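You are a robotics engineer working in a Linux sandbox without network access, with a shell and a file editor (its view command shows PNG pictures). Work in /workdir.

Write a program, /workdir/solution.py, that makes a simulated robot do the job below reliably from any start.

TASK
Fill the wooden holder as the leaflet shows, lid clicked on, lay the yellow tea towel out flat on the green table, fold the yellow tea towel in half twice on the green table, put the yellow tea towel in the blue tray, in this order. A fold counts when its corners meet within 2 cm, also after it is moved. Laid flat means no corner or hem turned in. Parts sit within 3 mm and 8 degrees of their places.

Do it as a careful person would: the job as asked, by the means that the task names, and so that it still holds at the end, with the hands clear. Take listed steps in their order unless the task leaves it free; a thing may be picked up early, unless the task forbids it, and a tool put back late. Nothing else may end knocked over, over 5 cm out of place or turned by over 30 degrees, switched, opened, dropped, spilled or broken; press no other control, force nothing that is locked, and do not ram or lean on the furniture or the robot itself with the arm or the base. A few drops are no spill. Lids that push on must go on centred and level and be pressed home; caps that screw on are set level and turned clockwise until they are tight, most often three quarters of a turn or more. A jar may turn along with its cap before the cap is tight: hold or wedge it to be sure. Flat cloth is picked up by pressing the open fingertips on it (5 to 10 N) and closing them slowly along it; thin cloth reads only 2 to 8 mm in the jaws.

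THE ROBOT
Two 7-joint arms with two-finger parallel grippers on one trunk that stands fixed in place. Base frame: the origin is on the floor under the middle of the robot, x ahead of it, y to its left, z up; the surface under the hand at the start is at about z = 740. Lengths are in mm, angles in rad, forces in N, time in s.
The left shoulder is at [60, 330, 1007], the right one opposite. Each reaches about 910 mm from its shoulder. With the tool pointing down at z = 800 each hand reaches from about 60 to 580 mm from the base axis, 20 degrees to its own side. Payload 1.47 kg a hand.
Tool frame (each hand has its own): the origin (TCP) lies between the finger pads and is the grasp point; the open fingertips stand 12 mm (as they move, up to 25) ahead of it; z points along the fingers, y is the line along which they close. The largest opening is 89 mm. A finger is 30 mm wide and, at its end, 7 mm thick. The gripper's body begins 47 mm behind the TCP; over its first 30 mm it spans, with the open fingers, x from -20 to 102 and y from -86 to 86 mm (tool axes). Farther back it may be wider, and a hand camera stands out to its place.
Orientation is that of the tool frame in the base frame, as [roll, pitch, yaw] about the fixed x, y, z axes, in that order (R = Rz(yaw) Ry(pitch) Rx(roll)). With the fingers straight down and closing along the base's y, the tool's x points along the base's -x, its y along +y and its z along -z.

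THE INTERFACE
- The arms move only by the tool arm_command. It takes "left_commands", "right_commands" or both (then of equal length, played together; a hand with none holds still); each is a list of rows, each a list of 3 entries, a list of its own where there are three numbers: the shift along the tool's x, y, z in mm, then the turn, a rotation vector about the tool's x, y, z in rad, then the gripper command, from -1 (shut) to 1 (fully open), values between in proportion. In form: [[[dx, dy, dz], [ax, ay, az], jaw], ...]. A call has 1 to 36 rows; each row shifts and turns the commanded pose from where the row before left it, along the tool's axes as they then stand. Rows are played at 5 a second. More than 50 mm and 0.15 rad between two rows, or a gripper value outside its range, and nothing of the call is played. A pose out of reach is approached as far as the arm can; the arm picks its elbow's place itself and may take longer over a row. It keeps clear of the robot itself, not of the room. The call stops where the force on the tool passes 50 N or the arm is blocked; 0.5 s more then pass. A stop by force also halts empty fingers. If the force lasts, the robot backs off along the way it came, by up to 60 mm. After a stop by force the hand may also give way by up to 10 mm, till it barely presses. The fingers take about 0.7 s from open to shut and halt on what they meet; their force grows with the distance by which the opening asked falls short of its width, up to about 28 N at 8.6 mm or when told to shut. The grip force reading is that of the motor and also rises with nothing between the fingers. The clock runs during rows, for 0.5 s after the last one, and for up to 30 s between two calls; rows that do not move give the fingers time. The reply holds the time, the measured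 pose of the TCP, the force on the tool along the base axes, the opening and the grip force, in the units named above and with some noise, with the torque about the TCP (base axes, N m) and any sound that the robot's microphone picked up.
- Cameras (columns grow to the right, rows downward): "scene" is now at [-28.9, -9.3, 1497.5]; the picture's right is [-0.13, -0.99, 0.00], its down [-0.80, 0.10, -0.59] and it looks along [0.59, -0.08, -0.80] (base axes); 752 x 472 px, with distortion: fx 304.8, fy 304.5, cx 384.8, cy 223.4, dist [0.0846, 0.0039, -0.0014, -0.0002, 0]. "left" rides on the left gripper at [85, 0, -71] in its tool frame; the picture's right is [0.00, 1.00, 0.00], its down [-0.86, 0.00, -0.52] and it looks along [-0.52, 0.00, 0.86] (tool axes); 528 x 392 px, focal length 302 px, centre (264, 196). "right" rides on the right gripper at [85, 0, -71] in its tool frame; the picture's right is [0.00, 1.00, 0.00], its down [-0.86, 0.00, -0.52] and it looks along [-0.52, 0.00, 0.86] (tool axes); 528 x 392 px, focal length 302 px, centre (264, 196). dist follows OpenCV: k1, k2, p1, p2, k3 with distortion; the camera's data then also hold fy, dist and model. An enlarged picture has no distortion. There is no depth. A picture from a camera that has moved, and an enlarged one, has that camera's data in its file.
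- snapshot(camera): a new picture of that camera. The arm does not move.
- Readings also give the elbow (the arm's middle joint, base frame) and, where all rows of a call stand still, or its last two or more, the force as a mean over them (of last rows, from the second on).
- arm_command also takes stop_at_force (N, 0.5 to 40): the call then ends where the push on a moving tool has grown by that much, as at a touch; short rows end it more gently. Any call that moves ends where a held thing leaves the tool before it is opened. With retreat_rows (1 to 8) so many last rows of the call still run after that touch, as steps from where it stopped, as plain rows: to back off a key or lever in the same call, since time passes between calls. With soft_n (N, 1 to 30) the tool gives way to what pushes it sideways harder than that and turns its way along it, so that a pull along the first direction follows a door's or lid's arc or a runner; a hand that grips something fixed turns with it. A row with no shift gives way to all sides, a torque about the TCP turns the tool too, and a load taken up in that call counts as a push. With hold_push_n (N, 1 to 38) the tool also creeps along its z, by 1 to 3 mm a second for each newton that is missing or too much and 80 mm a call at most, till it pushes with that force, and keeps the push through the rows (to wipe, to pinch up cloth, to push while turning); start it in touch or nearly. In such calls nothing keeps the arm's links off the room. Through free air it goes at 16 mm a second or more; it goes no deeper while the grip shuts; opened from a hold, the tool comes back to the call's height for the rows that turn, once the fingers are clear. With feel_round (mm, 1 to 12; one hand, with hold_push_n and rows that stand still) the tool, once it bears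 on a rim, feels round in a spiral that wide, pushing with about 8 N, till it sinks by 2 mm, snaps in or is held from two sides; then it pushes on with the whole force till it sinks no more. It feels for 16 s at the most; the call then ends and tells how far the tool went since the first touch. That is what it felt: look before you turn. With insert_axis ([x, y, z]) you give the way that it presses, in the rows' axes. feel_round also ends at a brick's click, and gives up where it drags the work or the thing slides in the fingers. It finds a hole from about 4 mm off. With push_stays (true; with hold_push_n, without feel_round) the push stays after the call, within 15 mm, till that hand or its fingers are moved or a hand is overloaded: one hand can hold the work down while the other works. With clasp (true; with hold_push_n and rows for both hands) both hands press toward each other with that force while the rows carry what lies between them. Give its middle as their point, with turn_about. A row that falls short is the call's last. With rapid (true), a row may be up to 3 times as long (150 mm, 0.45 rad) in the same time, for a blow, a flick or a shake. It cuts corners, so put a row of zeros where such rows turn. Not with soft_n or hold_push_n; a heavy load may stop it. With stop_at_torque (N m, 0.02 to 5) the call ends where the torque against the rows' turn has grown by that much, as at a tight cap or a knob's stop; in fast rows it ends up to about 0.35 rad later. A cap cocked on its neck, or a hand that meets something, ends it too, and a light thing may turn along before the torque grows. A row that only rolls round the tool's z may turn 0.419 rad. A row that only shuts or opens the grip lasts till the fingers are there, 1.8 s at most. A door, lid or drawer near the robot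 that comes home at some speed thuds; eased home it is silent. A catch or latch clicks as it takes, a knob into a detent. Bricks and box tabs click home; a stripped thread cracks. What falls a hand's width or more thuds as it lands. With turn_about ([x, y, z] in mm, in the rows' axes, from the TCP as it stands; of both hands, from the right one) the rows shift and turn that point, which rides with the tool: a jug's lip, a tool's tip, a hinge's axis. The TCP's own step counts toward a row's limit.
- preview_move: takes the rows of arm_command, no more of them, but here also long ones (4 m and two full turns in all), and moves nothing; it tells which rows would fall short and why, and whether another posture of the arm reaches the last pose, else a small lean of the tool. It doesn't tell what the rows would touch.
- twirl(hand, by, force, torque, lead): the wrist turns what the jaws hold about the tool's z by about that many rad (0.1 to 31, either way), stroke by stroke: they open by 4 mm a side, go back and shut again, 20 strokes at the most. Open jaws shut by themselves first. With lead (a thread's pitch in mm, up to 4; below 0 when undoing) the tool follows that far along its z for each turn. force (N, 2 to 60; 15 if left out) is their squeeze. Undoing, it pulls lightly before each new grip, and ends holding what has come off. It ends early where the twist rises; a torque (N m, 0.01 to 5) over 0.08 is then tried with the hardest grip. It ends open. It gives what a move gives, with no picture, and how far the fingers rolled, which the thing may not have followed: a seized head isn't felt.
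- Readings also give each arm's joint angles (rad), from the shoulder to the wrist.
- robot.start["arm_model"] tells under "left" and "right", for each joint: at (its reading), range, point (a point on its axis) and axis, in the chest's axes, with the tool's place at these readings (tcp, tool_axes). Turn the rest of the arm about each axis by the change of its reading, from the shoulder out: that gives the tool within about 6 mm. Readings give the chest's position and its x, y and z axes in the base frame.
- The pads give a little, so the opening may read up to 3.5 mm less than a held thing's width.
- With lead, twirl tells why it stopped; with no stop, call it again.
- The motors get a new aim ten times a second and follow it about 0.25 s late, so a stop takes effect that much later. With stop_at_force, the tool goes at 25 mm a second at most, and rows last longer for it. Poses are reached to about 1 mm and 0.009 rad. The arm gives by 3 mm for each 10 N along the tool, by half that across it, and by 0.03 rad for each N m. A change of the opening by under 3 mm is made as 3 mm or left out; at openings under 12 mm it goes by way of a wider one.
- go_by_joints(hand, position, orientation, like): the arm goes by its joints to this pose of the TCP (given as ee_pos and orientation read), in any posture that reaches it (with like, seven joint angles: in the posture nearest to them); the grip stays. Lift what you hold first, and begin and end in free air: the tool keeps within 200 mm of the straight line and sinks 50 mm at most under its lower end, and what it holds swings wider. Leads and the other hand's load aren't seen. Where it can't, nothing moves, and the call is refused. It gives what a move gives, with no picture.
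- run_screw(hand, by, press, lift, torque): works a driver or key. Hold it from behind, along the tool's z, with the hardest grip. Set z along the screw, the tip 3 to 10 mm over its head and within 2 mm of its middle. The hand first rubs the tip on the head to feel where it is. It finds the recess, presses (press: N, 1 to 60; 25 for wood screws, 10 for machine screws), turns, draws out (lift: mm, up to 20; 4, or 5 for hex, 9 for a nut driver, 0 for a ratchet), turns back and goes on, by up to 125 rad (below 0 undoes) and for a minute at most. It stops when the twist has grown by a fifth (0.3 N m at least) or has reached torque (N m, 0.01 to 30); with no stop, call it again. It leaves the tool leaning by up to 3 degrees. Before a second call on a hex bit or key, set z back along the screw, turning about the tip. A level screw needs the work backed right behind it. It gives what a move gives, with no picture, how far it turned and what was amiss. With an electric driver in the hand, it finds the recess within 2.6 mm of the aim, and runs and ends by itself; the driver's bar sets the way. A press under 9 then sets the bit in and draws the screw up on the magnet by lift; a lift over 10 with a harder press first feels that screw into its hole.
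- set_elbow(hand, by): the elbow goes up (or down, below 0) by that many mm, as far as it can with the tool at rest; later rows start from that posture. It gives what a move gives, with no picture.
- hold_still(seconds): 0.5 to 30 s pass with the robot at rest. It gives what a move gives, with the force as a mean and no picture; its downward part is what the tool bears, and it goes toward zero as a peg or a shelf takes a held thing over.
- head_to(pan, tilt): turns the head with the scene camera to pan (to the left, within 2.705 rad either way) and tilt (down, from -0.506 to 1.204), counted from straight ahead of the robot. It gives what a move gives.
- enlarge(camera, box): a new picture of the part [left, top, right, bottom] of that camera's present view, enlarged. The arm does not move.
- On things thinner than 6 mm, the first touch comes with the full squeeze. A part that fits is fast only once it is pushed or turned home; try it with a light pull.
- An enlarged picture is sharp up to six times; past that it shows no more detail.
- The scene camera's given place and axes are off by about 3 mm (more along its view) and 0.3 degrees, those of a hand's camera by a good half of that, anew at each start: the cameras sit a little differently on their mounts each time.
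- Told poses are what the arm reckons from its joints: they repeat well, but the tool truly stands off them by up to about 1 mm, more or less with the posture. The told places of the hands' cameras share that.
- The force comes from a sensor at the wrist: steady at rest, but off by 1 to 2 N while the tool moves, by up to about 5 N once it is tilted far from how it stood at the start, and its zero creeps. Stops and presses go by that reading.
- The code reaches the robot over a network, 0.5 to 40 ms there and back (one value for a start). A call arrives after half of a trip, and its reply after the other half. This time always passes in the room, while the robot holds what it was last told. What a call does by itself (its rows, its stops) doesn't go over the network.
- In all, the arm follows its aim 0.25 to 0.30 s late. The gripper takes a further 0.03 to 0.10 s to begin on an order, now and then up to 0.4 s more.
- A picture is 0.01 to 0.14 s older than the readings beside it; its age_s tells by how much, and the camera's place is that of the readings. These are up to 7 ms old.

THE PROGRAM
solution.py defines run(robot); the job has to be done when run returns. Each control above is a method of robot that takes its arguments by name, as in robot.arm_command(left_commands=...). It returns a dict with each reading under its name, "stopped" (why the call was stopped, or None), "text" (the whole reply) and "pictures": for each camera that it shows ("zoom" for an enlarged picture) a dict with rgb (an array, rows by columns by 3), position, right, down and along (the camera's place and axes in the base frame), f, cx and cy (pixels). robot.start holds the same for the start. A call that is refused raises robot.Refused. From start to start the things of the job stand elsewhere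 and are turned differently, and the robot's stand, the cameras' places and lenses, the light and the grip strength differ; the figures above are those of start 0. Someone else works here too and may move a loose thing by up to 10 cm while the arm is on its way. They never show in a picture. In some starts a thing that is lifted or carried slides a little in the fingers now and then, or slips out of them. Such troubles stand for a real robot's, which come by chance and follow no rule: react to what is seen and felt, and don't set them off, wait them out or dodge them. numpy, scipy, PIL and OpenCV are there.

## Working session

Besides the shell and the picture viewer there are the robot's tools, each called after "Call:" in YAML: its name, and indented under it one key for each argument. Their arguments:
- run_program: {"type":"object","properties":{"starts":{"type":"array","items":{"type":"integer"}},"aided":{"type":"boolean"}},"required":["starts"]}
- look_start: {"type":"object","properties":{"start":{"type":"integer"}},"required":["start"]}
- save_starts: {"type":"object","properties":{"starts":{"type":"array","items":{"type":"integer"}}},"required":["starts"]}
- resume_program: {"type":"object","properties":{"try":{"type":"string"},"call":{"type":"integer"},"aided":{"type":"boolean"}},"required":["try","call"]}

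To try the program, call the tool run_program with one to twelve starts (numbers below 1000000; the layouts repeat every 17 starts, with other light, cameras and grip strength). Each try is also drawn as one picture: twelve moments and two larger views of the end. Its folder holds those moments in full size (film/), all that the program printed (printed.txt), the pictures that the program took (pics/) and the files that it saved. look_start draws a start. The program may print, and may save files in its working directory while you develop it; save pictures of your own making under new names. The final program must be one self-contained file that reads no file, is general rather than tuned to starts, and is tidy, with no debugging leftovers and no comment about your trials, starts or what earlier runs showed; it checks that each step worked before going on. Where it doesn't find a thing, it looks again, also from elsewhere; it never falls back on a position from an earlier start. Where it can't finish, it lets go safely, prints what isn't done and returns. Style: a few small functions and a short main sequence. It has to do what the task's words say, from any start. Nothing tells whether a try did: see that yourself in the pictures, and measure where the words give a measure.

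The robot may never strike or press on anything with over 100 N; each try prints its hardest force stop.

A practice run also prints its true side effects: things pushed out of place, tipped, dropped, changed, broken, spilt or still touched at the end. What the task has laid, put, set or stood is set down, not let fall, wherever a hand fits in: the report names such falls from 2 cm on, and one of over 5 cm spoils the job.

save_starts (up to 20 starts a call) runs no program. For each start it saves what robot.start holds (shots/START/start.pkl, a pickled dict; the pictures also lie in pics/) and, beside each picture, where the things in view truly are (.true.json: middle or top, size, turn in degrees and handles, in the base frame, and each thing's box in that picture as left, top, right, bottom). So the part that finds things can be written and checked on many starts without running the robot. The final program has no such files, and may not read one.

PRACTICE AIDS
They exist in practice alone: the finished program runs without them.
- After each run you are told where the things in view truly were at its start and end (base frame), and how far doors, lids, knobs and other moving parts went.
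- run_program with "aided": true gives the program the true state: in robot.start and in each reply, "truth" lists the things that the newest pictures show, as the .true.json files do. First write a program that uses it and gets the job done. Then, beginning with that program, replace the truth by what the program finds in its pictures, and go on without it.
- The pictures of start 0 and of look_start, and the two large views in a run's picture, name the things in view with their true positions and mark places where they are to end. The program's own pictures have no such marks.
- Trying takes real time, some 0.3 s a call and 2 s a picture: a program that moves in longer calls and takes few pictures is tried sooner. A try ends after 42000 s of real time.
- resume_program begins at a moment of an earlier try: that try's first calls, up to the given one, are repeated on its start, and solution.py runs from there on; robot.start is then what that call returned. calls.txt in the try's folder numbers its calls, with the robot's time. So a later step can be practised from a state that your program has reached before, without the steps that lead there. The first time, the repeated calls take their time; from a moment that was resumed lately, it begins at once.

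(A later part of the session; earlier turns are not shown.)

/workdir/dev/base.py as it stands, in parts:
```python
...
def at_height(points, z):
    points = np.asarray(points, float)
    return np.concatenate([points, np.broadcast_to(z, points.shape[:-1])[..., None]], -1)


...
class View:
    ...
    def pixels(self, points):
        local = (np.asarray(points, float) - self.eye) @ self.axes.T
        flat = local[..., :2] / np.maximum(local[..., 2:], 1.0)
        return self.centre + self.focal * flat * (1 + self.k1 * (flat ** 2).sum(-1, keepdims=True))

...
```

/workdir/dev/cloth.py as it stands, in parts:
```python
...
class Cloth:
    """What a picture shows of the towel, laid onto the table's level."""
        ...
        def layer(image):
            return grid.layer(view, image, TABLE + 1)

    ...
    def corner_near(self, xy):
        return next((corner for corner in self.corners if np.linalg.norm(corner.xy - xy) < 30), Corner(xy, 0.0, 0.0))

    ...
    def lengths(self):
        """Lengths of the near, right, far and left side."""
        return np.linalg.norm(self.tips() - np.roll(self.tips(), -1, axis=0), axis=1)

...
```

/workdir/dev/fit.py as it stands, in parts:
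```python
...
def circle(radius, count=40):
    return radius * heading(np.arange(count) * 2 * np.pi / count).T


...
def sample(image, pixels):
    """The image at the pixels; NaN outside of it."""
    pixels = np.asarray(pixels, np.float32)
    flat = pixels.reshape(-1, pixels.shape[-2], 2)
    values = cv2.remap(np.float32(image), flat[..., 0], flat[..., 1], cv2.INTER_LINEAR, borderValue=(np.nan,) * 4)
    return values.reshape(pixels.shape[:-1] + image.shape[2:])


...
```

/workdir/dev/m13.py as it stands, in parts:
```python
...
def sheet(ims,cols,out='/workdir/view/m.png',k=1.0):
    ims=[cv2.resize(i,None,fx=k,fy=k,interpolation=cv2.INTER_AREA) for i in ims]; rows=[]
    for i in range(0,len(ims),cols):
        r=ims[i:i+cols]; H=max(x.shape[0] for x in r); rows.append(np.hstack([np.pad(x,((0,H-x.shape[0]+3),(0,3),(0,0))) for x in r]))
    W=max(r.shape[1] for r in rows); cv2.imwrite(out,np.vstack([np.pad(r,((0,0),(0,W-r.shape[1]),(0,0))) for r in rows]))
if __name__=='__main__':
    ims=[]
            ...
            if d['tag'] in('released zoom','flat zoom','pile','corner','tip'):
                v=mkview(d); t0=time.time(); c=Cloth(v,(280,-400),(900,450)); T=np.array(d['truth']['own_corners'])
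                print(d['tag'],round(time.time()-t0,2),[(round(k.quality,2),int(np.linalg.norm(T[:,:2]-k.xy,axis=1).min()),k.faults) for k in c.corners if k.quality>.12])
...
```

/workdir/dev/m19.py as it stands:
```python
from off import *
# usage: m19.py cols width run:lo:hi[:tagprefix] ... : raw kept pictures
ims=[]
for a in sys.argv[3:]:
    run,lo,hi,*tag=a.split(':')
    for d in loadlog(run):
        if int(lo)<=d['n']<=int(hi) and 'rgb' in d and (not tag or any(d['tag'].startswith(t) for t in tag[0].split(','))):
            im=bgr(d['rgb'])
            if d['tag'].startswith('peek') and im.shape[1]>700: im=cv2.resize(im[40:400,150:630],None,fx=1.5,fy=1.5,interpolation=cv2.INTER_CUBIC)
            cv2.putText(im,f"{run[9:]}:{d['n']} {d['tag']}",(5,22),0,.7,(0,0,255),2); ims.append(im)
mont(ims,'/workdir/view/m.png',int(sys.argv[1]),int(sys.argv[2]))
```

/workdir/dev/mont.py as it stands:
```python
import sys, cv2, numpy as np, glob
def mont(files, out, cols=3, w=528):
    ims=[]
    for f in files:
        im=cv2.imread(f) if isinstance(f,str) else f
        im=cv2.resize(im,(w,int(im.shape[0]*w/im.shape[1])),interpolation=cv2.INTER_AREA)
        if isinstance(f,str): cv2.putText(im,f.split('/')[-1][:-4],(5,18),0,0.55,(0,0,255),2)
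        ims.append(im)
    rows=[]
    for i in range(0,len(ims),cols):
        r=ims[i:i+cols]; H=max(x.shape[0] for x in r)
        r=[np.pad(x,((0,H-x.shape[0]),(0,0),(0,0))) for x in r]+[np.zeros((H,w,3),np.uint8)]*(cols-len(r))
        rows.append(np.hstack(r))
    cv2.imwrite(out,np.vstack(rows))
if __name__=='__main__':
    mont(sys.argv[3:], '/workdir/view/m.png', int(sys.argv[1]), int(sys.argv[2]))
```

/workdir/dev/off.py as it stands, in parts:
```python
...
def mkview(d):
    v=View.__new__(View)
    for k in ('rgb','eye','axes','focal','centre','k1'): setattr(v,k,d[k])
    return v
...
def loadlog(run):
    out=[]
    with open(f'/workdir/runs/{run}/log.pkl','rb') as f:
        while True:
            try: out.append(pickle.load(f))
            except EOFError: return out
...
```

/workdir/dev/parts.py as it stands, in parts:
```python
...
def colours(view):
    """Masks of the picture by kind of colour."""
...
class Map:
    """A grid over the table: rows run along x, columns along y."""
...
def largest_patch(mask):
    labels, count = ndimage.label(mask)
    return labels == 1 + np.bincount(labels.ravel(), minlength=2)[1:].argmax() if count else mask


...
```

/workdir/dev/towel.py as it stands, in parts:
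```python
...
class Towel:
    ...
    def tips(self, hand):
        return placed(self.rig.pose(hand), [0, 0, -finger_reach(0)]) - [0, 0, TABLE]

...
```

View /workdir/view/m.png

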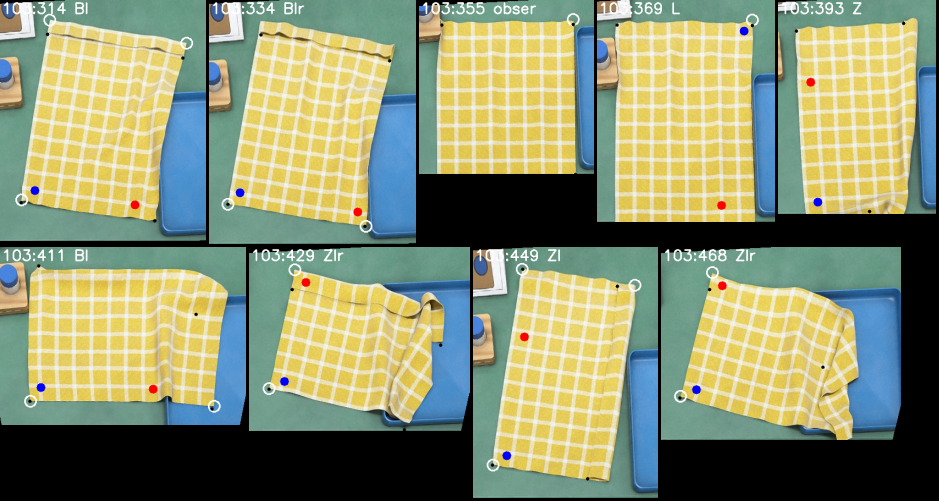

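```bash
cd /workdir/dev; grep -h "NUDGED" ../runs/042_*/notes.txt | cut -c1-200; python3 - <<'EOF'
from off import *
for run in ['042_start103']:
    for d in loadlog(run):
        if d['tag'].startswith('peek stretched') and 'rgb' in d:
            v=mkview(d); g=Map((300,-700),(1000,0),4)
            b=largest_patch(ndimage.binary_opening(g.layer(v,colours(v)['blue'],762)>.5))
            if b.sum(): print(d['n'], b.sum()*16, g.xy[b].min(0), g.xy[b].max(0))
EOF
grep -n "ASTRAY\|stopped" ../runs/042_*/notes.txt | grep -v "down\|None" | cut -c1-260; awk -F'[[ ]' '$2>=345 && $2<=380' ../runs/042_start108/notes.txt | cut -c1-250; ls ../runs/042_start103/film
```

```text
[209 272s] NUDGED (array([ 615.27, -296.19]), np.float64(-0.2782996192686842)) [-18.89 -67.57   1.1   -0.     0.     0.  ] [0.7 1.6 0.5]
[206 267s] NUDGED (array([ 594.09, -363.8 ]), np.float64(-0.41368936359062936)) [-28.17 -66.18   0.7   -0.    -0.     0.01] [0.7 1.1 1. ]
[214 271s] NUDGED (array([ 614.55, -294.14]), np.float64(-0.3109984077621468)) [-21.58 -67.4    0.2   -0.    -0.    -0.  ] [0.2 2.2 0.9]
[222 271s] NUDGED (array([ 594.07, -351.48]), np.float64(-0.4423741275525308)) [-30.11 -64.94  -0.1    0.    -0.     0.01] [0.7 1.6 0.4]
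[204 251s] NUDGED (array([ 496.31, -309.62]), np.float64(0.1325514423122467)) [  7.8  -62.99  -0.6   -0.    -0.     0.01] [-0.4  1.   0.8]
[222 267s] NUDGED (array([ 539.22, -435.55]), np.float64(-0.028563746552648928)) [ -1.4  -57.27   0.6    0.    -0.    -0.  ] [0.5 1.9 0.7]
[221 282s] NUDGED (array([ 683.9 , -386.27]), np.float64(0.26060248060885716)) [ 17.72 -68.02   0.19  -0.    -0.    -0.  ] [-0.3  1.3  0.2]
228 72464 [ 324. -404.] [ 636. -160.]
246 65744 [ 320. -404.] [ 636. -164.]
266 69008 [ 320. -404.] [ 636. -160.]
284 55584 [ 324. -408.] [ 636. -168.]
304 56976 [ 320. -404.] [ 636. -168.]
324 56944 [ 320. -408.] [ 636. -168.]
344 58880 [ 320. -408.] [ 636. -164.]
384 41952 [ 436. -396.] [ 636. -160.]
403 63744 [ 324. -404.] [ 636. -160.]
421 68464 [ 320. -408.] [ 636. -160.]
439 60320 [ 324. -404.] [ 636. -168.]
459 68864 [ 320. -404.] [ 636. -160.]
478 55712 [ 324. -408.] [ 636. -168.]
498 58672 [ 320. -408.] [ 636. -164.]
518 62240 [ 320. -408.] [ 636. -164.]
567 56768 [ 324. -408.] [ 636. -164.]
599 58192 [ 320. -408.] [ 636. -168.]
619 56128 [ 324. -408.] [ 636. -168.]
651 59664 [ 320. -408.] [ 636. -164.]
683 56016 [ 320. -408.] [ 636. -168.]
../runs/042_start102/notes.txt:240:[781 1547s] LOST [0.0, 4.0] stopped in row 4 (left hand): the held thing left the tool; the commanded pose is now the measured one
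../runs/042_start103/notes.txt:63:[199 256s] ASTRAY 21.26 {'left': array([ -3.7 ,   1.2 , -20.9 ,  -0.  ,  -0.01,   0.01])} head pan, tilt: [0.052, 0.939]
../runs/042_start103/notes.txt:125:[381 738s] ASTRAY 382.78 {'left': array([ 119.85, -203.1 , -301.51,   -1.16,    0.43,   -0.34]), 'right': array([ -23.86,  141.14, -304.7 ,   -0.32,    0.47,    0.45])} head pan, tilt: [0.052, 0.939]
../runs/042_start103/notes.txt:127:[382 738s] ASTRAY 167.06 {'left': array([  17.38, -115.02, -119.91,   -0.64,    0.25,   -0.23]), 'right': array([  29.93,   85.82, -126.19,    0.18,    0.25,    0.31])} head pan, tilt: [0.052, 0.939]
../runs/042_start103/notes.txt:128:[383 739s] ASTRAY 559.68 {'left': array([ 288.39, -261.52, -402.1 ,   -1.78,    0.53,   -0.38]), 'right': array([-114.01,  169.02, -417.5 ,   -1.03,    0.47,    0.45])} head pan, tilt: [0.052, 0.939]
../runs/042_start103/notes.txt:131:[385 740s] ASTRAY 629.64 {'left': array([ 482.79, -195.1 , -353.97,   -1.73,    0.5 ,   -0.34]), 'right': array([  86.19,  234.83, -376.67,   -1.03,    0.47,    0.45])} head pan, tilt: [0.052, 0.939]
../runs/042_start103/notes.txt:133:[386 741s] ASTRAY 501.23 {'left': array([ -36.  , -189.76,   57.49,   -1.68,    0.22,   -0.24]), 'right': array([-441.37,  234.7 ,   36.62,   -1.03,    0.37,    0.45])} head pan, tilt: [0.052, 0.939]
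../runs/042_start103/notes.txt:136:[388 744s] ASTRAY 60.0 {'left': array([  0. ,  -0.3, -31.3,  -0. ,  -0. ,  -0. ]), 'right': array([  0.,   0., -60.,   0.,   0.,   0.])} head pan, tilt: [0.052, 0.939]
../runs/042_start106/notes.txt:106:[333 612s] LOST [2.7, 0.0] stopped in row 32 (right hand): the held thing left the tool; the commanded pose is now the measured one
../runs/042_start108/notes.txt:113:[360 612s] stopped stopped in row 1 (left hand): the arm was blocked (arm near the robot's body); the commanded pose is now the measured one
../runs/042_start108/notes.txt:115:[362 620s] ASTRAY 78.86 {'left': array([14.55, 20.19, 30.18,  0.24,  0.  , -0.  ]), 'right': array([64.42, 17.24, 42.08,  0.19, -0.  , -0.  ])} stops so far: 1
../runs/042_start108/notes.txt:117:[363 626s] ASTRAY 216.07 {'left': array([-174.97,   25.98,  124.09,    0.05,   -0.11,    0.05]), 'right': array([-155.19,   24.66,  119.5 ,    0.04,   -0.  ,   -0.  ])} stops so far: 1
../runs/042_start108/notes.txt:120:[365 629s] ASTRAY 48.82 {'left': array([ -0.8 ,   1.  , -48.8 ,   0.  ,   0.01,  -0.  ]), 'right': array([ -0.6,  -0.2, -29.7,  -0. ,   0. ,  -0. ])} stops so far: 1
../runs/042_start108/notes.txt:124:[378 663s] stopped stopped in row 4 (right hand): the held thing left the tool; the commanded pose is now the measured one
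../runs/042_start111/notes.txt:9:[35 47s] SLIPPED 38.4 [695.5 374.9] stopped in row 10 (left hand): the held thing left the tool; the commanded pose is now the measured one
../runs/042_start112/notes.txt:4:[17 26s] SLIPPED 47.9 [739.6 276.4] stopped in row 11 (left hand): the held thing left the tool; the commanded pose is now the measured one
../runs/042_start115/notes.txt:19:[70 83s] SLIPPED 20.8 [309.   20.8] stopped in row 4 (left hand): the held thing left the tool; the commanded pose is now the measured one
../runs/042_start118/notes.txt:67:[211 265s] ASTRAY 24.17 {'left': array([ -5.1 ,   1.  , -23.6 ,   0.  ,  -0.02,   0.  ])} head pan, tilt: [-0.023, 0.887]
[351 580s] OBSERVE area 111 [255. 482. 195. 449.] [0.73, 0.47, 0.19, 0.05, 0.03] [[738, -88, 741], [775, 57, 741], [335, 151, 741], [285, -52, 741]] open 0.75 top 777.0 sides [150. 450. 209. 454.] diag [469. 502.]
[351 580s] HOLD hem same l 6.04 l1.0 [350.0, 120.0] miss 34 r1.0 [619.0, 63.0] miss 156 [-0.22  0.39 -0.09] [-0.21  0.    0.  ]
[359 611s] PINCHED left+right 40 0 8 ok [3.2, 2.8] [2.8, 2.5] [-0.21  0.39 -0.09] [-0.21 -0.    0.  ]
[360 612s] stopped stopped in row 1 (left hand): the arm was blocked (arm near the robot's body); the commanded pose is now the measured one
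[361 612s]   stretched 269.59 465 [[738, -88, 741], [774, 74, 741], [330, 124, 747], [288, -46, 741]] open 0.7 top 772.0 sides [166. 447. 175. 452.] diag [460. 501.]
[362 620s] ASTRAY 78.86 {'left': array([14.55, 20.19, 30.18,  0.24,  0.  , -0.  ]), 'right': array([64.42, 17.24, 42.08,  0.19, -0.  , -0.  ])} stops so far: 1
[362 620s] stopped None
[363 626s] ASTRAY 216.07 {'left': array([-174.97,   25.98,  124.09,    0.05,   -0.11,    0.05]), 'right': array([-155.19,   24.66,  119.5 ,    0.04,   -0.  ,   -0.  ])} stops so far: 1
[363 626s] stopped None
[363 626s]    release at [array([550.79,  62.69, 139.9 ]), array([ 540.96, -207.55,  135.5 ])]
[365 629s] ASTRAY 48.82 {'left': array([ -0.8 ,   1.  , -48.8 ,   0.  ,   0.01,  -0.  ]), 'right': array([ -0.6,  -0.2, -29.7,  -0. ,   0. ,  -0. ])} stops so far: 1
[369 638s] OBSERVE area 73 [356. 238. 352. 176.] [0.74, 0.35, 0.27, 0.2, 0.13] [[360, -234, 741], [545, -232, 757], [574, 74, 747], [413, 118, 741]] open 0.48 top 797.0 sides [186. 308. 167. 356.] diag [375. 374.]
[369 638s] HOLD hem flip l 8.19 l1.0 [437.0, 91.0] miss 36 r1.0 [427.0, -189.0] miss 81 [-2.06  0.    0.  ] [-1.74  0.    0.  ]
[377 661s] PINCHED left+right 40 0 8 ok [2.8, 2.5] [2.8, 2.0] [-1.74 -0.   -0.  ] [-2.06  0.01 -0.  ]
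[378 663s] stopped stopped in row 4 (right hand): the held thing left the tool; the commanded pose is now the measured one
[379 663s]   stretched 276.86 465 [[352, -225, 741], [543, -228, 753], [522, 99, 749], [431, 112, 797]] open 0.4 top 826.0 sides [191. 328. 104. 351.] diag [366. 361.]
00_0s.png
01_85s.png
02_219s.png
03_481s.png
04_619s.png
05_803s.png
06_953s.png
07_1066s.png
08_1168s.png
09_1328s.png
10_1424s.png
11_1504s.png
```

```bash
cd /workdir/dev; awk -F'[[ ]' '$2>=195 && $2<=240' ../runs/042_start103/notes.txt | cut -c1-200; ls ../runs/042_start103/pics | awk -F_ '$1>=195 && $1<=232' | tr '\n' ' '; sed -n 198,230p ../runs/042_start103/calls.txt | tr '\n' ';'; python3 - <<'EOF'
from off import *
import glob
fs=[f for f in sorted(glob.glob('/workdir/runs/042_start103/pics/*scene*.*g'))]
print(len(fs), fs[:3])
ims=[cv2.imread(f) for f in sorted(glob.glob('/workdir/runs/042_start103/film/0[0-3]*'))]
mont(ims,'/workdir/view/m.png',2,700)
EOF
```

```text
[195 251s] pressed [  1.14  -0.44 -11.1 ] [-4.6  1.5 18.8] [] None
[196 252s] pressed [  1.04  -0.54 -11.2 ] [-4.4  1.9 21. ] [] None
[197 254s] pressed [  1.14  -0.64 -11.3 ] [-6.2  1.6 25.4] [] None
[198 254s] SOUND ['heard: snap']
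[198 255s] pressed [  0.34  -0.24 -12.1 ] [-5.6  1.7 26.3] ['heard: snap'] None
[199 256s] ASTRAY 21.26 {'left': array([ -3.7 ,   1.2 , -20.9 ,  -0.  ,  -0.01,   0.01])} head pan, tilt: [0.052, 0.939]
[202 260s] holder [656.08 262.98 739.5    4.8    0.     0.  ] [656.12 263.09 739.24   1.66   0.     0.  ]
[202 260s] check round stamp [-0.92 -0.04  0.    0.    0.    0.  ] 0.67
[202 260s] check square stamp [-0.22 -0.18  0.    0.01  0.    0.  ] 0.84
[202 260s] check triangular stamp [0.68 0.19 0.   0.01 0.   0.  ] 0.71
[202 260s] check oblong stamp [-0.34  0.57  0.   -0.    0.    0.  ] 0.82
[202 260s] check tiny ring [ 0.77 -0.57  0.    0.    0.    0.  ] 0.62
[202 260s] check lid [-0.77  0.15  0.    0.    0.    0.  ] 0.79
[202 260s] PART1 DONE real 486.83 scene error [-1.85  1.1  -5.04] holder [656.12 263.09 739.44   4.8    0.     0.  ] set()
[204 263s] VARIANT 54
[206 263s] OBSERVE area 46 [144. 264. 183. 296.] [0.6, 0.11, 0.06, 0.05, 0.04] [[475, -40, 741], [525, -146, 755], [757, 0, 741], [674, 132, 743]] open 0.32 top 795.0 sides [118. 274. 156. 263.] diag 
[206 263s] place [550.61 -10.  ] 0.03 -12.19
[209 272s] NUDGED (array([ 615.27, -296.19]), np.float64(-0.2782996192686842)) [-18.89 -67.57   1.1   -0.     0.     0.  ] [0.7 1.6 0.5]
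[213 274s] OBSERVE area 48 [158. 318. 184. 303.] [0.61, 0.12, 0.06, 0.05, 0.05] [[476, -46, 741], [492, -191, 755], [757, 0, 741], [674, 132, 743]] open 0.33 top 794.0 sides [147. 327. 156. 266.] diag
[213 274s] HOLD loose flip - 2.17 l0.6 [670.0, 101.0] miss 31 r0.1 [480.0, -66.0] miss 20
[218 288s] PINCHED right 56 0 8 ok [9.2] [6.3] [-0.3 -0.  -0. ]
[224 304s] PINCHED left 46 0 8 ok [2.0] [2.0] [-1.74 -0.01 -0.  ]
[228 313s]   stretched 265.86 220 [[396, -222, 1142], [459, -211, 1057], [475, -33, 958], [450, 84, 1187]] open 0.15 top 1241.0 sides [106. 204. 258. 314.] diag [275. 322.]
[230 324s]    release at [array([625.24,  67.15,  42.6 ]), array([ 626.3 , -196.59,   43.6 ])]
[236 331s] OBSERVE area 69 [306. 154. 304. 278.] [0.72, 0.2, 0.15, 0.13, 0.09] [[539, -214, 747], [514, -222, 745], [415, -58, 741], [617, 81, 749]] open 0.41 top 812.0 sides [ 26. 192. 245. 305.] dia
[236 331s] HOLD hem flip r 2.76 r1.0 [453.0, -71.0] miss 40 l1.0 [610.0, 24.0] miss 57 [0.59 0.33 0.22] [0.46 0.   0.  ]
200_left.json 200_left.png 201_zoom.json 201_zoom.png 204_left.json 204_left.png 210_left.json 210_left.png 211_zoom.json 211_zoom.png 198 254.7 s arm_command;199 255.7 s arm_command;200 256.7 s arm_command;201 259.6 s arm_command;202 259.7 s snapshot;203 263.0 s go_by_joints;204 263.1 s snapshot;205 263.2 s snapshot;206 263.4 s enlarge;207 266.6 s arm_command;208 268.4 s arm_command;209 271.7 s arm_command;210 272.9 s arm_command;211 274.4 s go_by_joints;212 274.5 s snapshot;213 274.6 s enlarge;214 278.7 s arm_command;215 281.1 s arm_command;216 283.1 s arm_command;217 286.7 s arm_command;218 287.7 s arm_command;219 289.1 s arm_command;220 294.3 s arm_command;221 295.9 s arm_command;222 298.1 s arm_command;223 302.7 s arm_command;224 303.7 s arm_command;225 311.1 s arm_command;226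 312.6 s arm_command;227 313.4 s arm_command;228 313.5 s snapshot;229 318.1 s arm_command;230 323.7 s arm_command;52 ['/workdir/runs/042_start103/pics/000_scene.png', '/workdir/runs/042_start103/pics/004_scene.png', '/workdir/runs/042_start103/pics/005_scene.png']
```

View /workdir/view/m.png

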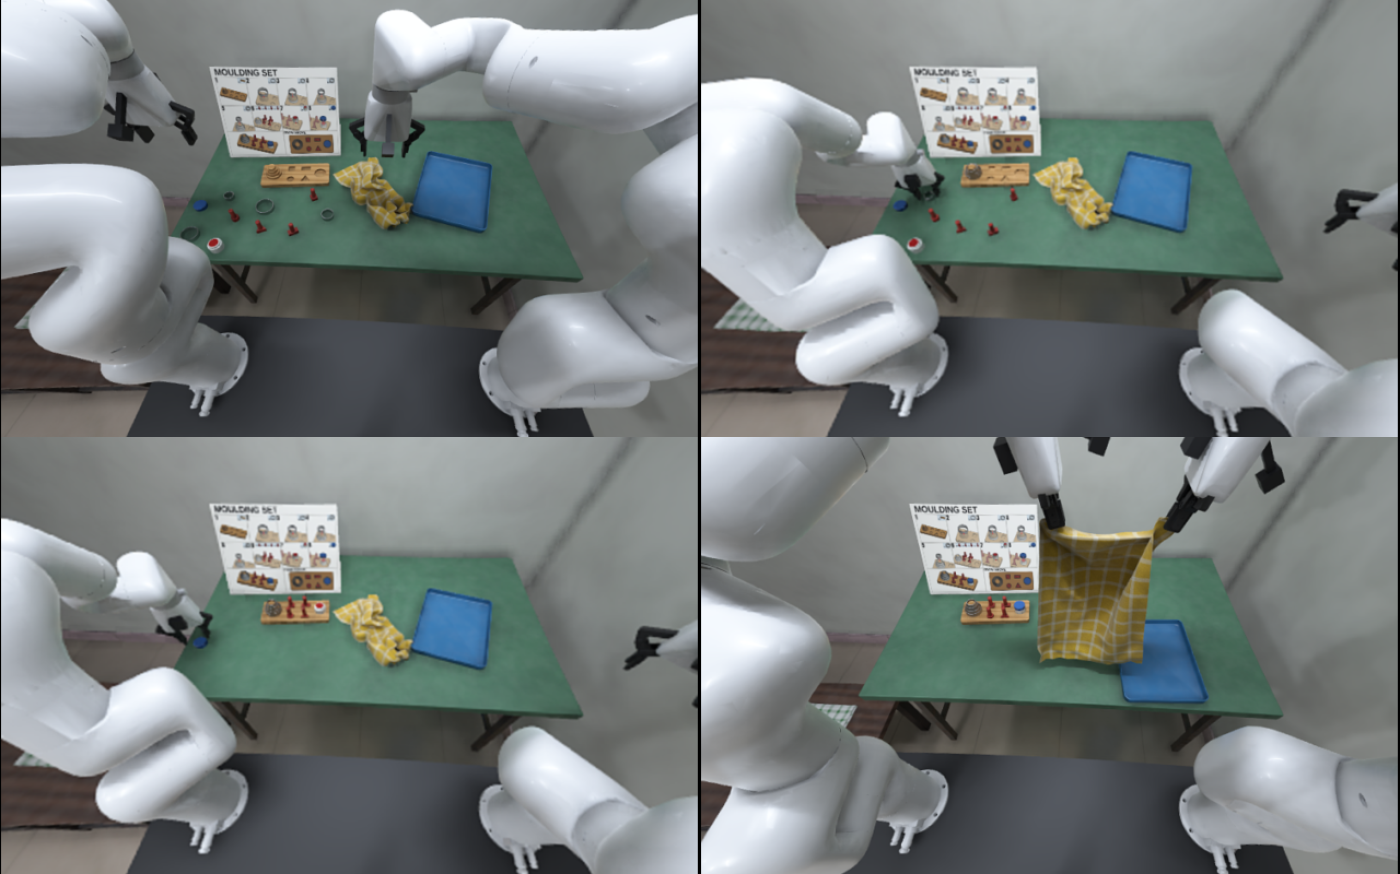

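```bash
cd /workdir/dev; ls ../runs/042_start103/pics | grep png | tail -150 | head -5 | tr '\n' ' '; cat ../runs/042_start103/printed.txt | head; ls ../runs/042_start103; python3 m19.py 2 700 042_start103:205:237
```

```text
000_left.png 000_right.png 000_scene.png 004_scene.png 005_scene.png the towel does not lie flat
calls.txt
film
film.png
log.pkl
notes.txt
pics
printed.txt
solution.py
```

View /workdir/view/m.png

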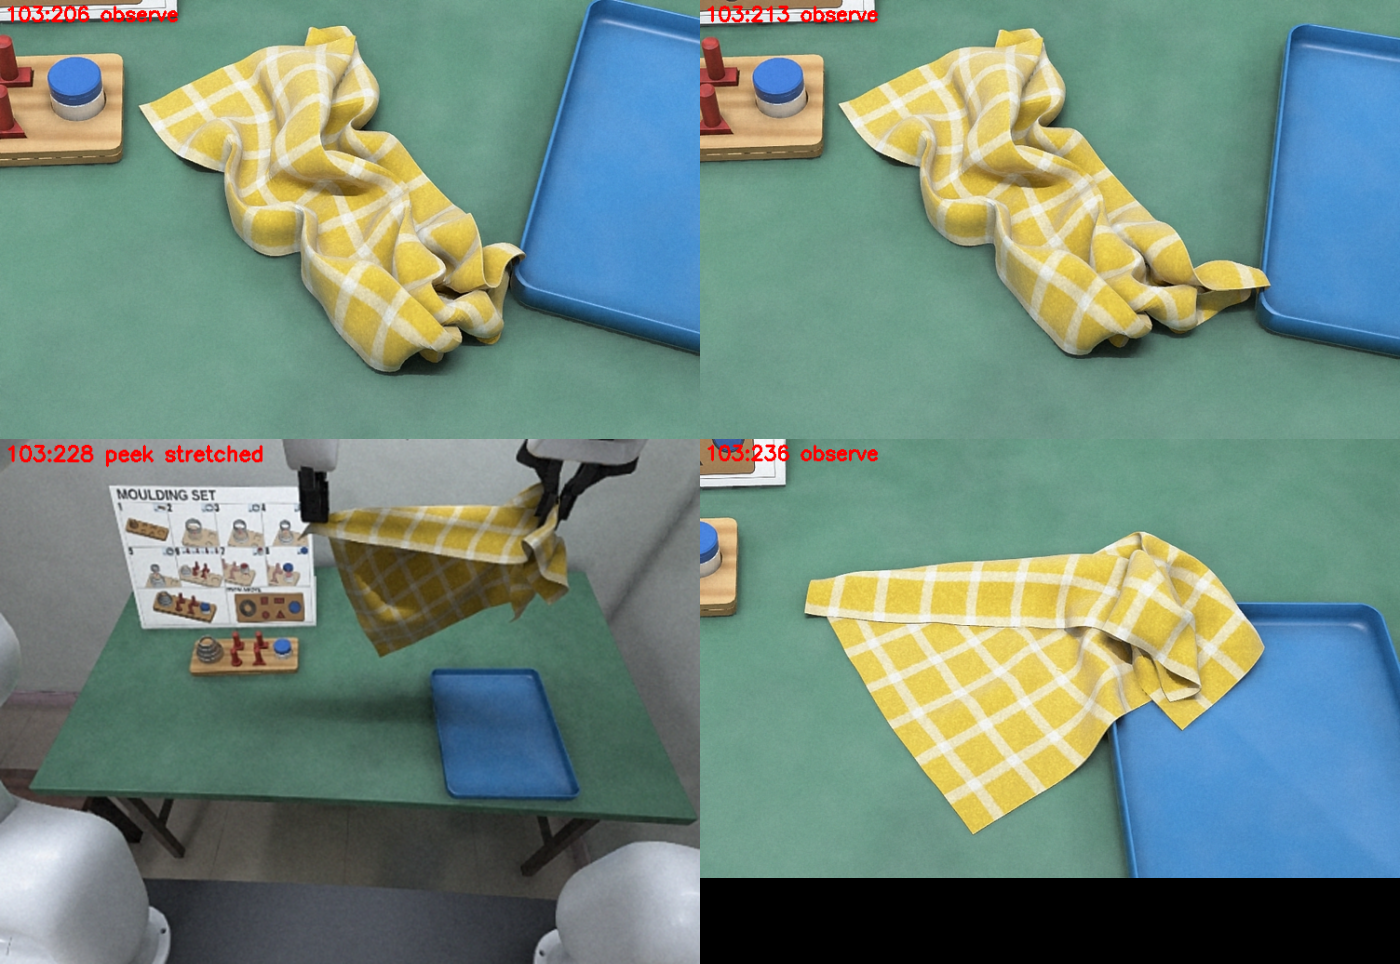

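```bash
cd /workdir/dev; for r in 026_start18 029_start35 033_start52 034_start69 039_start86 042_start103; do echo == $r; grep -m3 "OBSERVE" ../runs/$r/notes.txt | cut -c1-200; done; python3 - <<'EOF'
from off import *
for run in ['026_start18','029_start35','033_start52','034_start69','039_start86']:
    out=[]
    try:
      for d in loadlog(run):
        if d['tag'].startswith('peek stretched') and 'rgb' in d:
            v=mkview(d); g=Map((300,-700),(1000,0),4)
            b=largest_patch(ndimage.binary_opening(g.layer(v,colours(v)['blue'],762)>.5))
            if b.sum(): out.append((d['n'], g.xy[b].min(0).tolist(), g.xy[b].max(0).tolist()))
    except Exception as e: print(e)
    print(run,out[:2],out[-1:])
EOF
```

```text
== 026_start18
[254 301s] OBSERVE area 46 [144. 264. 184. 297.] [0.65, 0.11, 0.05, 0.05, 0.04] [[475, -41, 741], [525, -146, 755], [757, 0, 741], [674, 132, 743]] open 0.32 top 795.0 sides [117. 274. 156. 264.] diag
[283 358s] OBSERVE area 47 [425.   5. 430. 106.] [0.69, 0.4, 0.15, 0.11, 0.09] [[406, -181, 751], [404, -303, 767], [481, 59, 741], [404, 122, 767]] open 0.33 top 800.0 sides [123. 371. 103. 303.] dia
[311 418s] OBSERVE area 55 [142. 215. 281. 313.] [0.74, 0.08, 0.07, 0.03, 0.02] [[718, -117, 749], [704, -72, 741], [771, 133, 741], [484, 15, 741]] open 0.37 top 802.0 sides [ 48. 216. 310. 269.] dia
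== 029_start35
[237 288s] OBSERVE area 46 [145. 264. 185. 297.] [0.6, 0.11, 0.06, 0.05, 0.04] [[475, -41, 741], [525, -146, 755], [757, 0, 741], [674, 132, 743]] open 0.32 top 795.0 sides [117. 274. 156. 264.] diag 
[247 301s] OBSERVE area 46 [153. 261. 186. 297.] [0.61, 0.11, 0.07, 0.05, 0.05] [[476, -37, 741], [527, -147, 756], [757, 0, 741], [674, 132, 743]] open 0.32 top 794.0 sides [122. 273. 156. 260.] diag
[257 314s] OBSERVE area 46 [129. 283. 186. 297.] [0.56, 0.11, 0.07, 0.06, 0.05] [[475, -33, 741], [540, -150, 751], [757, 0, 741], [674, 132, 743]] open 0.32 top 794.0 sides [134. 264. 156. 259.] diag
== 033_start52
[229 272s] OBSERVE area 46 [146. 264. 187. 298.] [0.58, 0.11, 0.05, 0.05, 0.05] [[475, -41, 741], [525, -146, 755], [757, 0, 741], [674, 132, 743]] open 0.32 top 795.0 sides [117. 274. 156. 264.] diag
[239 284s] OBSERVE area 46 [154. 264. 186. 302.] [0.57, 0.13, 0.12, 0.07, 0.06] [[473, -36, 741], [527, -147, 756], [757, 0, 741], [674, 132, 743]] open 0.32 top 794.0 sides [124. 273. 156. 262.] diag
[260 325s] OBSERVE area 53 [120. 314. 190. 316.] [0.44, 0.17, 0.13, 0.08, 0.07] [[457, -12, 741], [527, -147, 755], [758, -1, 741], [684, 141, 743]] open 0.36 top 793.0 sides [153. 274. 160. 274.] dia
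== 034_start69
[253 298s] OBSERVE area 46 [143. 263. 185. 297.] [0.62, 0.11, 0.06, 0.05, 0.04] [[475, -41, 741], [525, -146, 755], [757, 0, 741], [674, 132, 743]] open 0.32 top 795.0 sides [117. 274. 156. 264.] diag
[260 309s] OBSERVE area 46 [150. 261. 185. 296.] [0.6, 0.11, 0.09, 0.04, 0.04] [[475, -38, 741], [530, -148, 754], [757, 0, 741], [674, 132, 743]] open 0.32 top 794.0 sides [124. 271. 156. 262.] diag 
[283 368s] OBSERVE area 71 [324. 138. 305. 289.] [0.71, 0.39, 0.1, 0.08, 0.08] [[532, -182, 760], [504, -221, 761], [395, -36, 742], [619, 94, 750]] open 0.45 top 809.0 sides [ 48. 216. 259. 290.] dia
== 039_start86
[209 253s] OBSERVE area 46 [144. 263. 185. 297.] [0.61, 0.12, 0.07, 0.05, 0.05] [[475, -41, 741], [525, -146, 755], [757, 0, 741], [674, 132, 743]] open 0.32 top 795.0 sides [117. 274. 156. 264.] diag
[232 309s] OBSERVE area 68 [330. 115. 296. 271.] [0.7, 0.54, 0.06, 0.06, 0.05] [[650, -170, 775], [567, -234, 754], [420, -29, 744], [623, 79, 744]] open 0.43 top 816.0 sides [107. 252. 230. 252.] dia
[257 381s] OBSERVE area 99 [235. 415. 245. 401.] [0.63, 0.18, 0.1, 0.08] [[416, 22, 741], [391, -154, 745], [767, -181, 777], [749, 7, 753]] open 0.67 top 777.0 sides [178. 378. 190. 334.] diag [407. 
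== 042_start103
[206 263s] OBSERVE area 46 [144. 264. 183. 296.] [0.6, 0.11, 0.06, 0.05, 0.04] [[475, -40, 741], [525, -146, 755], [757, 0, 741], [674, 132, 743]] open 0.32 top 795.0 sides [118. 274. 156. 263.] diag 
[213 274s] OBSERVE area 48 [158. 318. 184. 303.] [0.61, 0.12, 0.06, 0.05, 0.05] [[476, -46, 741], [492, -191, 755], [757, 0, 741], [674, 132, 743]] open 0.33 top 794.0 sides [147. 327. 156. 266.] diag
[236 331s] OBSERVE area 69 [306. 154. 304. 278.] [0.72, 0.2, 0.15, 0.13, 0.09] [[539, -214, 747], [514, -222, 745], [415, -58, 741], [617, 81, 749]] open 0.41 top 812.0 sides [ 26. 192. 245. 305.] dia
026_start18 [(271, [432.0, -444.0], [748.0, -148.0]), (300, [432.0, -444.0], [740.0, -148.0])] [(568, [432.0, -444.0], [736.0, -280.0])]
029_start35 [(282, [436.0, -448.0], [784.0, -148.0]), (353, [436.0, -448.0], [788.0, -148.0])] [(507, [436.0, -448.0], [772.0, -200.0])]
033_start52 [(275, [440.0, -452.0], [764.0, -152.0]), (293, [440.0, -448.0], [760.0, -248.0])] [(451, [440.0, -448.0], [796.0, -152.0])]
034_start69 [(275, [436.0, -448.0], [780.0, -148.0]), (293, [436.0, -448.0], [764.0, -208.0])] [(542, [436.0, -440.0], [692.0, -148.0])]
039_start86 [(224, [436.0, -448.0], [768.0, -152.0]), (247, [436.0, -448.0], [764.0, -196.0])] [(517, [436.0, -448.0], [748.0, -260.0])]
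```

```bash
cd /workdir/dev; cat off.py m13.py; cat > m34.py <<'EOF'
from m13 import *
import glob, os
# folded observations with their true corner gaps
def samples(tags, runs=('039','042','043','046','047','048','049','05','06')):
    for p in sorted(glob.glob('/workdir/runs/*/log.pkl')):
        run=p.split('/')[-2]
        if not run.startswith(runs): continue
        for d in loadlog(run):
            if d['tag'] in tags and 'low' in d and d.get('truth'): yield run,d
def gaps(d):
    C=np.array(d['truth']['own_corners'],float); D=np.linalg.norm(C[:,None]-C,axis=-1)
    return D
if __name__=='__main__':
    ims=[]
    for run,d in samples([sys.argv[1]]):
        v=mkview(d); c=Cloth(v,d['low'],d['high']); g=c.grid; D=gaps(d)
        if sys.argv[1]=='fold1' and c.area<55000: continue
        gap=np.sort(D,1)[:,1].max() if sys.argv[1]=='fold1' else D.max()
        im=np.uint8(np.nan_to_num(sample(v.rgb,v.pixels(at_height(g.xy,741)))))[...,::-1].copy()
        def px(p): return tuple(int(x) for x in ((np.array(p[:2])-g.low)/g.cell)[::-1].round())
        for p in d['truth']['own_corners']: cv2.circle(im,px(p),2,(0,0,0),-1)
        im=im[::-1,::-1].copy(); cv2.putText(im,f"{run[1:3]}.{run[9:]}:{d['n']} {gap:.0f}",(3,20),0,.7,(255,255,255),2); ims.append(im)
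        print(run,d['n'],round(gap),c.lengths().round(),[round(float(c.corner_near(t).quality),2) for t in c.tips()])
    sheet(ims,int(sys.argv[2]),k=float(sys.argv[3]))
EOF
python3 m34.py fold1 5 1.1
```

```text
import pickle, sys, glob, os, time
sys.path.insert(0,'/workdir/dev')
from mont import mont
for _f in ('base','fit','parts','holder','cloth','towel'):
    if os.path.exists(f'/workdir/dev/{_f}.py'): exec(compile(open(f'/workdir/dev/{_f}.py').read(),_f+'.py','exec'))
def mkview(d):
    v=View.__new__(View)
    for k in ('rgb','eye','axes','focal','centre','k1'): setattr(v,k,d[k])
    return v
def load(run):
    return pickle.load(open(f'/workdir/runs/{run}/log.pkl','rb'))
def picview(path):
    import json
    d=json.load(open(path[:-4]+'.json')); d['rgb']=cv2.imread(path)[...,::-1].copy()
    return View(d)
def bgr(im): return np.ascontiguousarray(im[...,::-1])
def rectify(v,c,half,z,res,yaw=0):
    hx,hy=(half,half) if np.isscalar(half) else half
    xs=np.arange(-hx,hx,res)+res/2; ys=np.arange(-hy,hy,res)+res/2
    G=np.stack(np.meshgrid(xs,-ys),-1)
    P=at_height(turned(G,yaw)+np.array(c[:2]),z)
    px=v.pixels(P).astype(np.float32)
    return cv2.remap(v.rgb,px[...,0],px[...,1],cv2.INTER_CUBIC)
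def dots(im,px,col=(0,255,255),k=1):
    for u,v in np.reshape(px,(-1,2)):
        if abs(u)<5000 and abs(v)<5000: cv2.circle(im,(int(round(((u+.5)*k-.5)*16)),int(round(((v+.5)*k-.5)*16))),12,col,-1,cv2.LINE_AA,4)
    return im
np.set_printoptions(precision=2,suppress=True,linewidth=170)
def loadlog(run):
    out=[]
    with open(f'/workdir/runs/{run}/log.pkl','rb') as f:
        while True:
            try: out.append(pickle.load(f))
            except EOFError: return out
def note(*a): print(*[round(float(x), 2) if isinstance(x, (float, np.floating)) else x for x in a])
def keep(*a,**k): pass
from off import *
def draw_cloth(v,c,truth=None,res=1.25,text=''):
    g=c.grid; im=np.uint8(np.nan_to_num(sample(v.rgb,v.pixels(at_height(g.xy,741)))))[...,::-1].copy()
    pts=g.xy[c.mask]
    def px(p): return tuple(int(x) for x in ((np.array(p[:2])-g.low)/g.cell)[::-1].round())
    if len(pts)<10: return im[::-1,::-1].copy()
    for p in c.outline()[::3]: cv2.circle(im,px(p),0,(255,0,255),-1)
    for k in c.corners: cv2.line(im,px(k.xy),px(k.xy+18*heading(k.outward)),(0,0,255) if k.quality>.4 else (255,0,0),2)
    if truth is not None:
        for p in truth: cv2.circle(im,px(p),5,(0,0,0),1)
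    lo=np.maximum(((pts.min(0)-50-g.low)/g.cell).astype(int),0); hi=((pts.max(0)+50-g.low)/g.cell).astype(int)
    im=im[lo[0]:hi[0],lo[1]:hi[1]][::-1,::-1].copy()
    for k in c.corners:
        if k.quality>.1:
            u,w=px(k.xy+25*heading(k.outward)); cv2.putText(im,f'{k.quality:.2f}'[1:],(im.shape[1]-1-(u-lo[1])-12,im.shape[0]-1-(w-lo[0])+4),0,.45,(255,255,255),1)
    cv2.putText(im,text,(3,14),0,.5,(255,255,255),1)
    return im
def sheet(ims,cols,out='/workdir/view/m.png',k=1.0):
    ims=[cv2.resize(i,None,fx=k,fy=k,interpolation=cv2.INTER_AREA) for i in ims]; rows=[]
    for i in range(0,len(ims),cols):
        r=ims[i:i+cols]; H=max(x.shape[0] for x in r); rows.append(np.hstack([np.pad(x,((0,H-x.shape[0]+3),(0,3),(0,0))) for x in r]))
    W=max(r.shape[1] for r in rows); cv2.imwrite(out,np.vstack([np.pad(r,((0,0),(0,W-r.shape[1]),(0,0))) for r in rows]))
if __name__=='__main__':
    ims=[]
    for run in ('008_start8','008_start12'):
        for d in loadlog(run):
            if d['tag'] in('released zoom','flat zoom','pile','corner','tip'):
                v=mkview(d); t0=time.time(); c=Cloth(v,(280,-400),(900,450)); T=np.array(d['truth']['own_corners'])
                print(d['tag'],round(time.time()-t0,2),[(round(k.quality,2),int(np.linalg.norm(T[:,:2]-k.xy,axis=1).min()),k.faults) for k in c.corners if k.quality>.12])
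                ims.append(draw_cloth(v,c,T))
    sheet(ims,5)
039_start100 607 50 [313. 226. 316. 253.] [0.39, 0.57, 0.7, 0.6]
039_start100 683 46 [311. 222. 316. 253.] [0.39, 0.63, 0.21, 0.66]
039_start85 508 8 [321. 223. 304. 227.] [0.75, 0.82, 0.05, 0.64]
039_start88 416 7 [317. 227. 316. 226.] [0.77, 0.76, 0.77, 0.73]
039_start89 495 24 [334. 231. 314. 218.] [0.05, 0.35, 0.91, 0.4]
039_start92 343 3 [312. 227. 313. 226.] [0.73, 0.62, 0.74, 0.74]
039_start97 577 6 [314. 225. 308. 230.] [0.84, 0.67, 0.18, 0.76]
042_start102 578 13 [324. 230. 313. 218.] [0.5, 0.79, 0.85, 0.7]
042_start104 314 3 [315. 232. 315. 230.] [0.76, 0.76, 0.79, 0.72]
042_start106 407 14 [314. 228. 306. 226.] [0.68, 0.51, 0.16, 0.78]
042_start108 508 4 [319. 228. 315. 222.] [0.73, 0.75, 0.69, 0.82]
042_start108 637 6 [316. 229. 316. 225.] [0.76, 0.83, 0.79, 0.78]
042_start110 350 7 [314. 229. 313. 230.] [0.77, 0.45, 0.6, 0.1]
042_start112 336 5 [316. 225. 312. 229.] [0.72, 0.73, 0.81, 0.68]
042_start112 616 5 [317. 222. 312. 227.] [0.73, 0.72, 0.11, 0.81]
042_start114 391 23 [322. 228. 310. 226.] [0.71, 0.38, 0.77, 0.74]
042_start115 605 5 [316. 222. 316. 224.] [0.7, 0.7, 0.42, 0.81]
042_start117 488 51 [315. 231. 310. 224.] [0.62, 0.64, 0.14, 0.74]
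042_start118 483 6 [319. 231. 304. 223.] [0.74, 0.68, 0.51, 0.63]
043_start104 3 4 [315. 228. 315. 228.] [0.69, 0.72, 0.74, 0.72]
```

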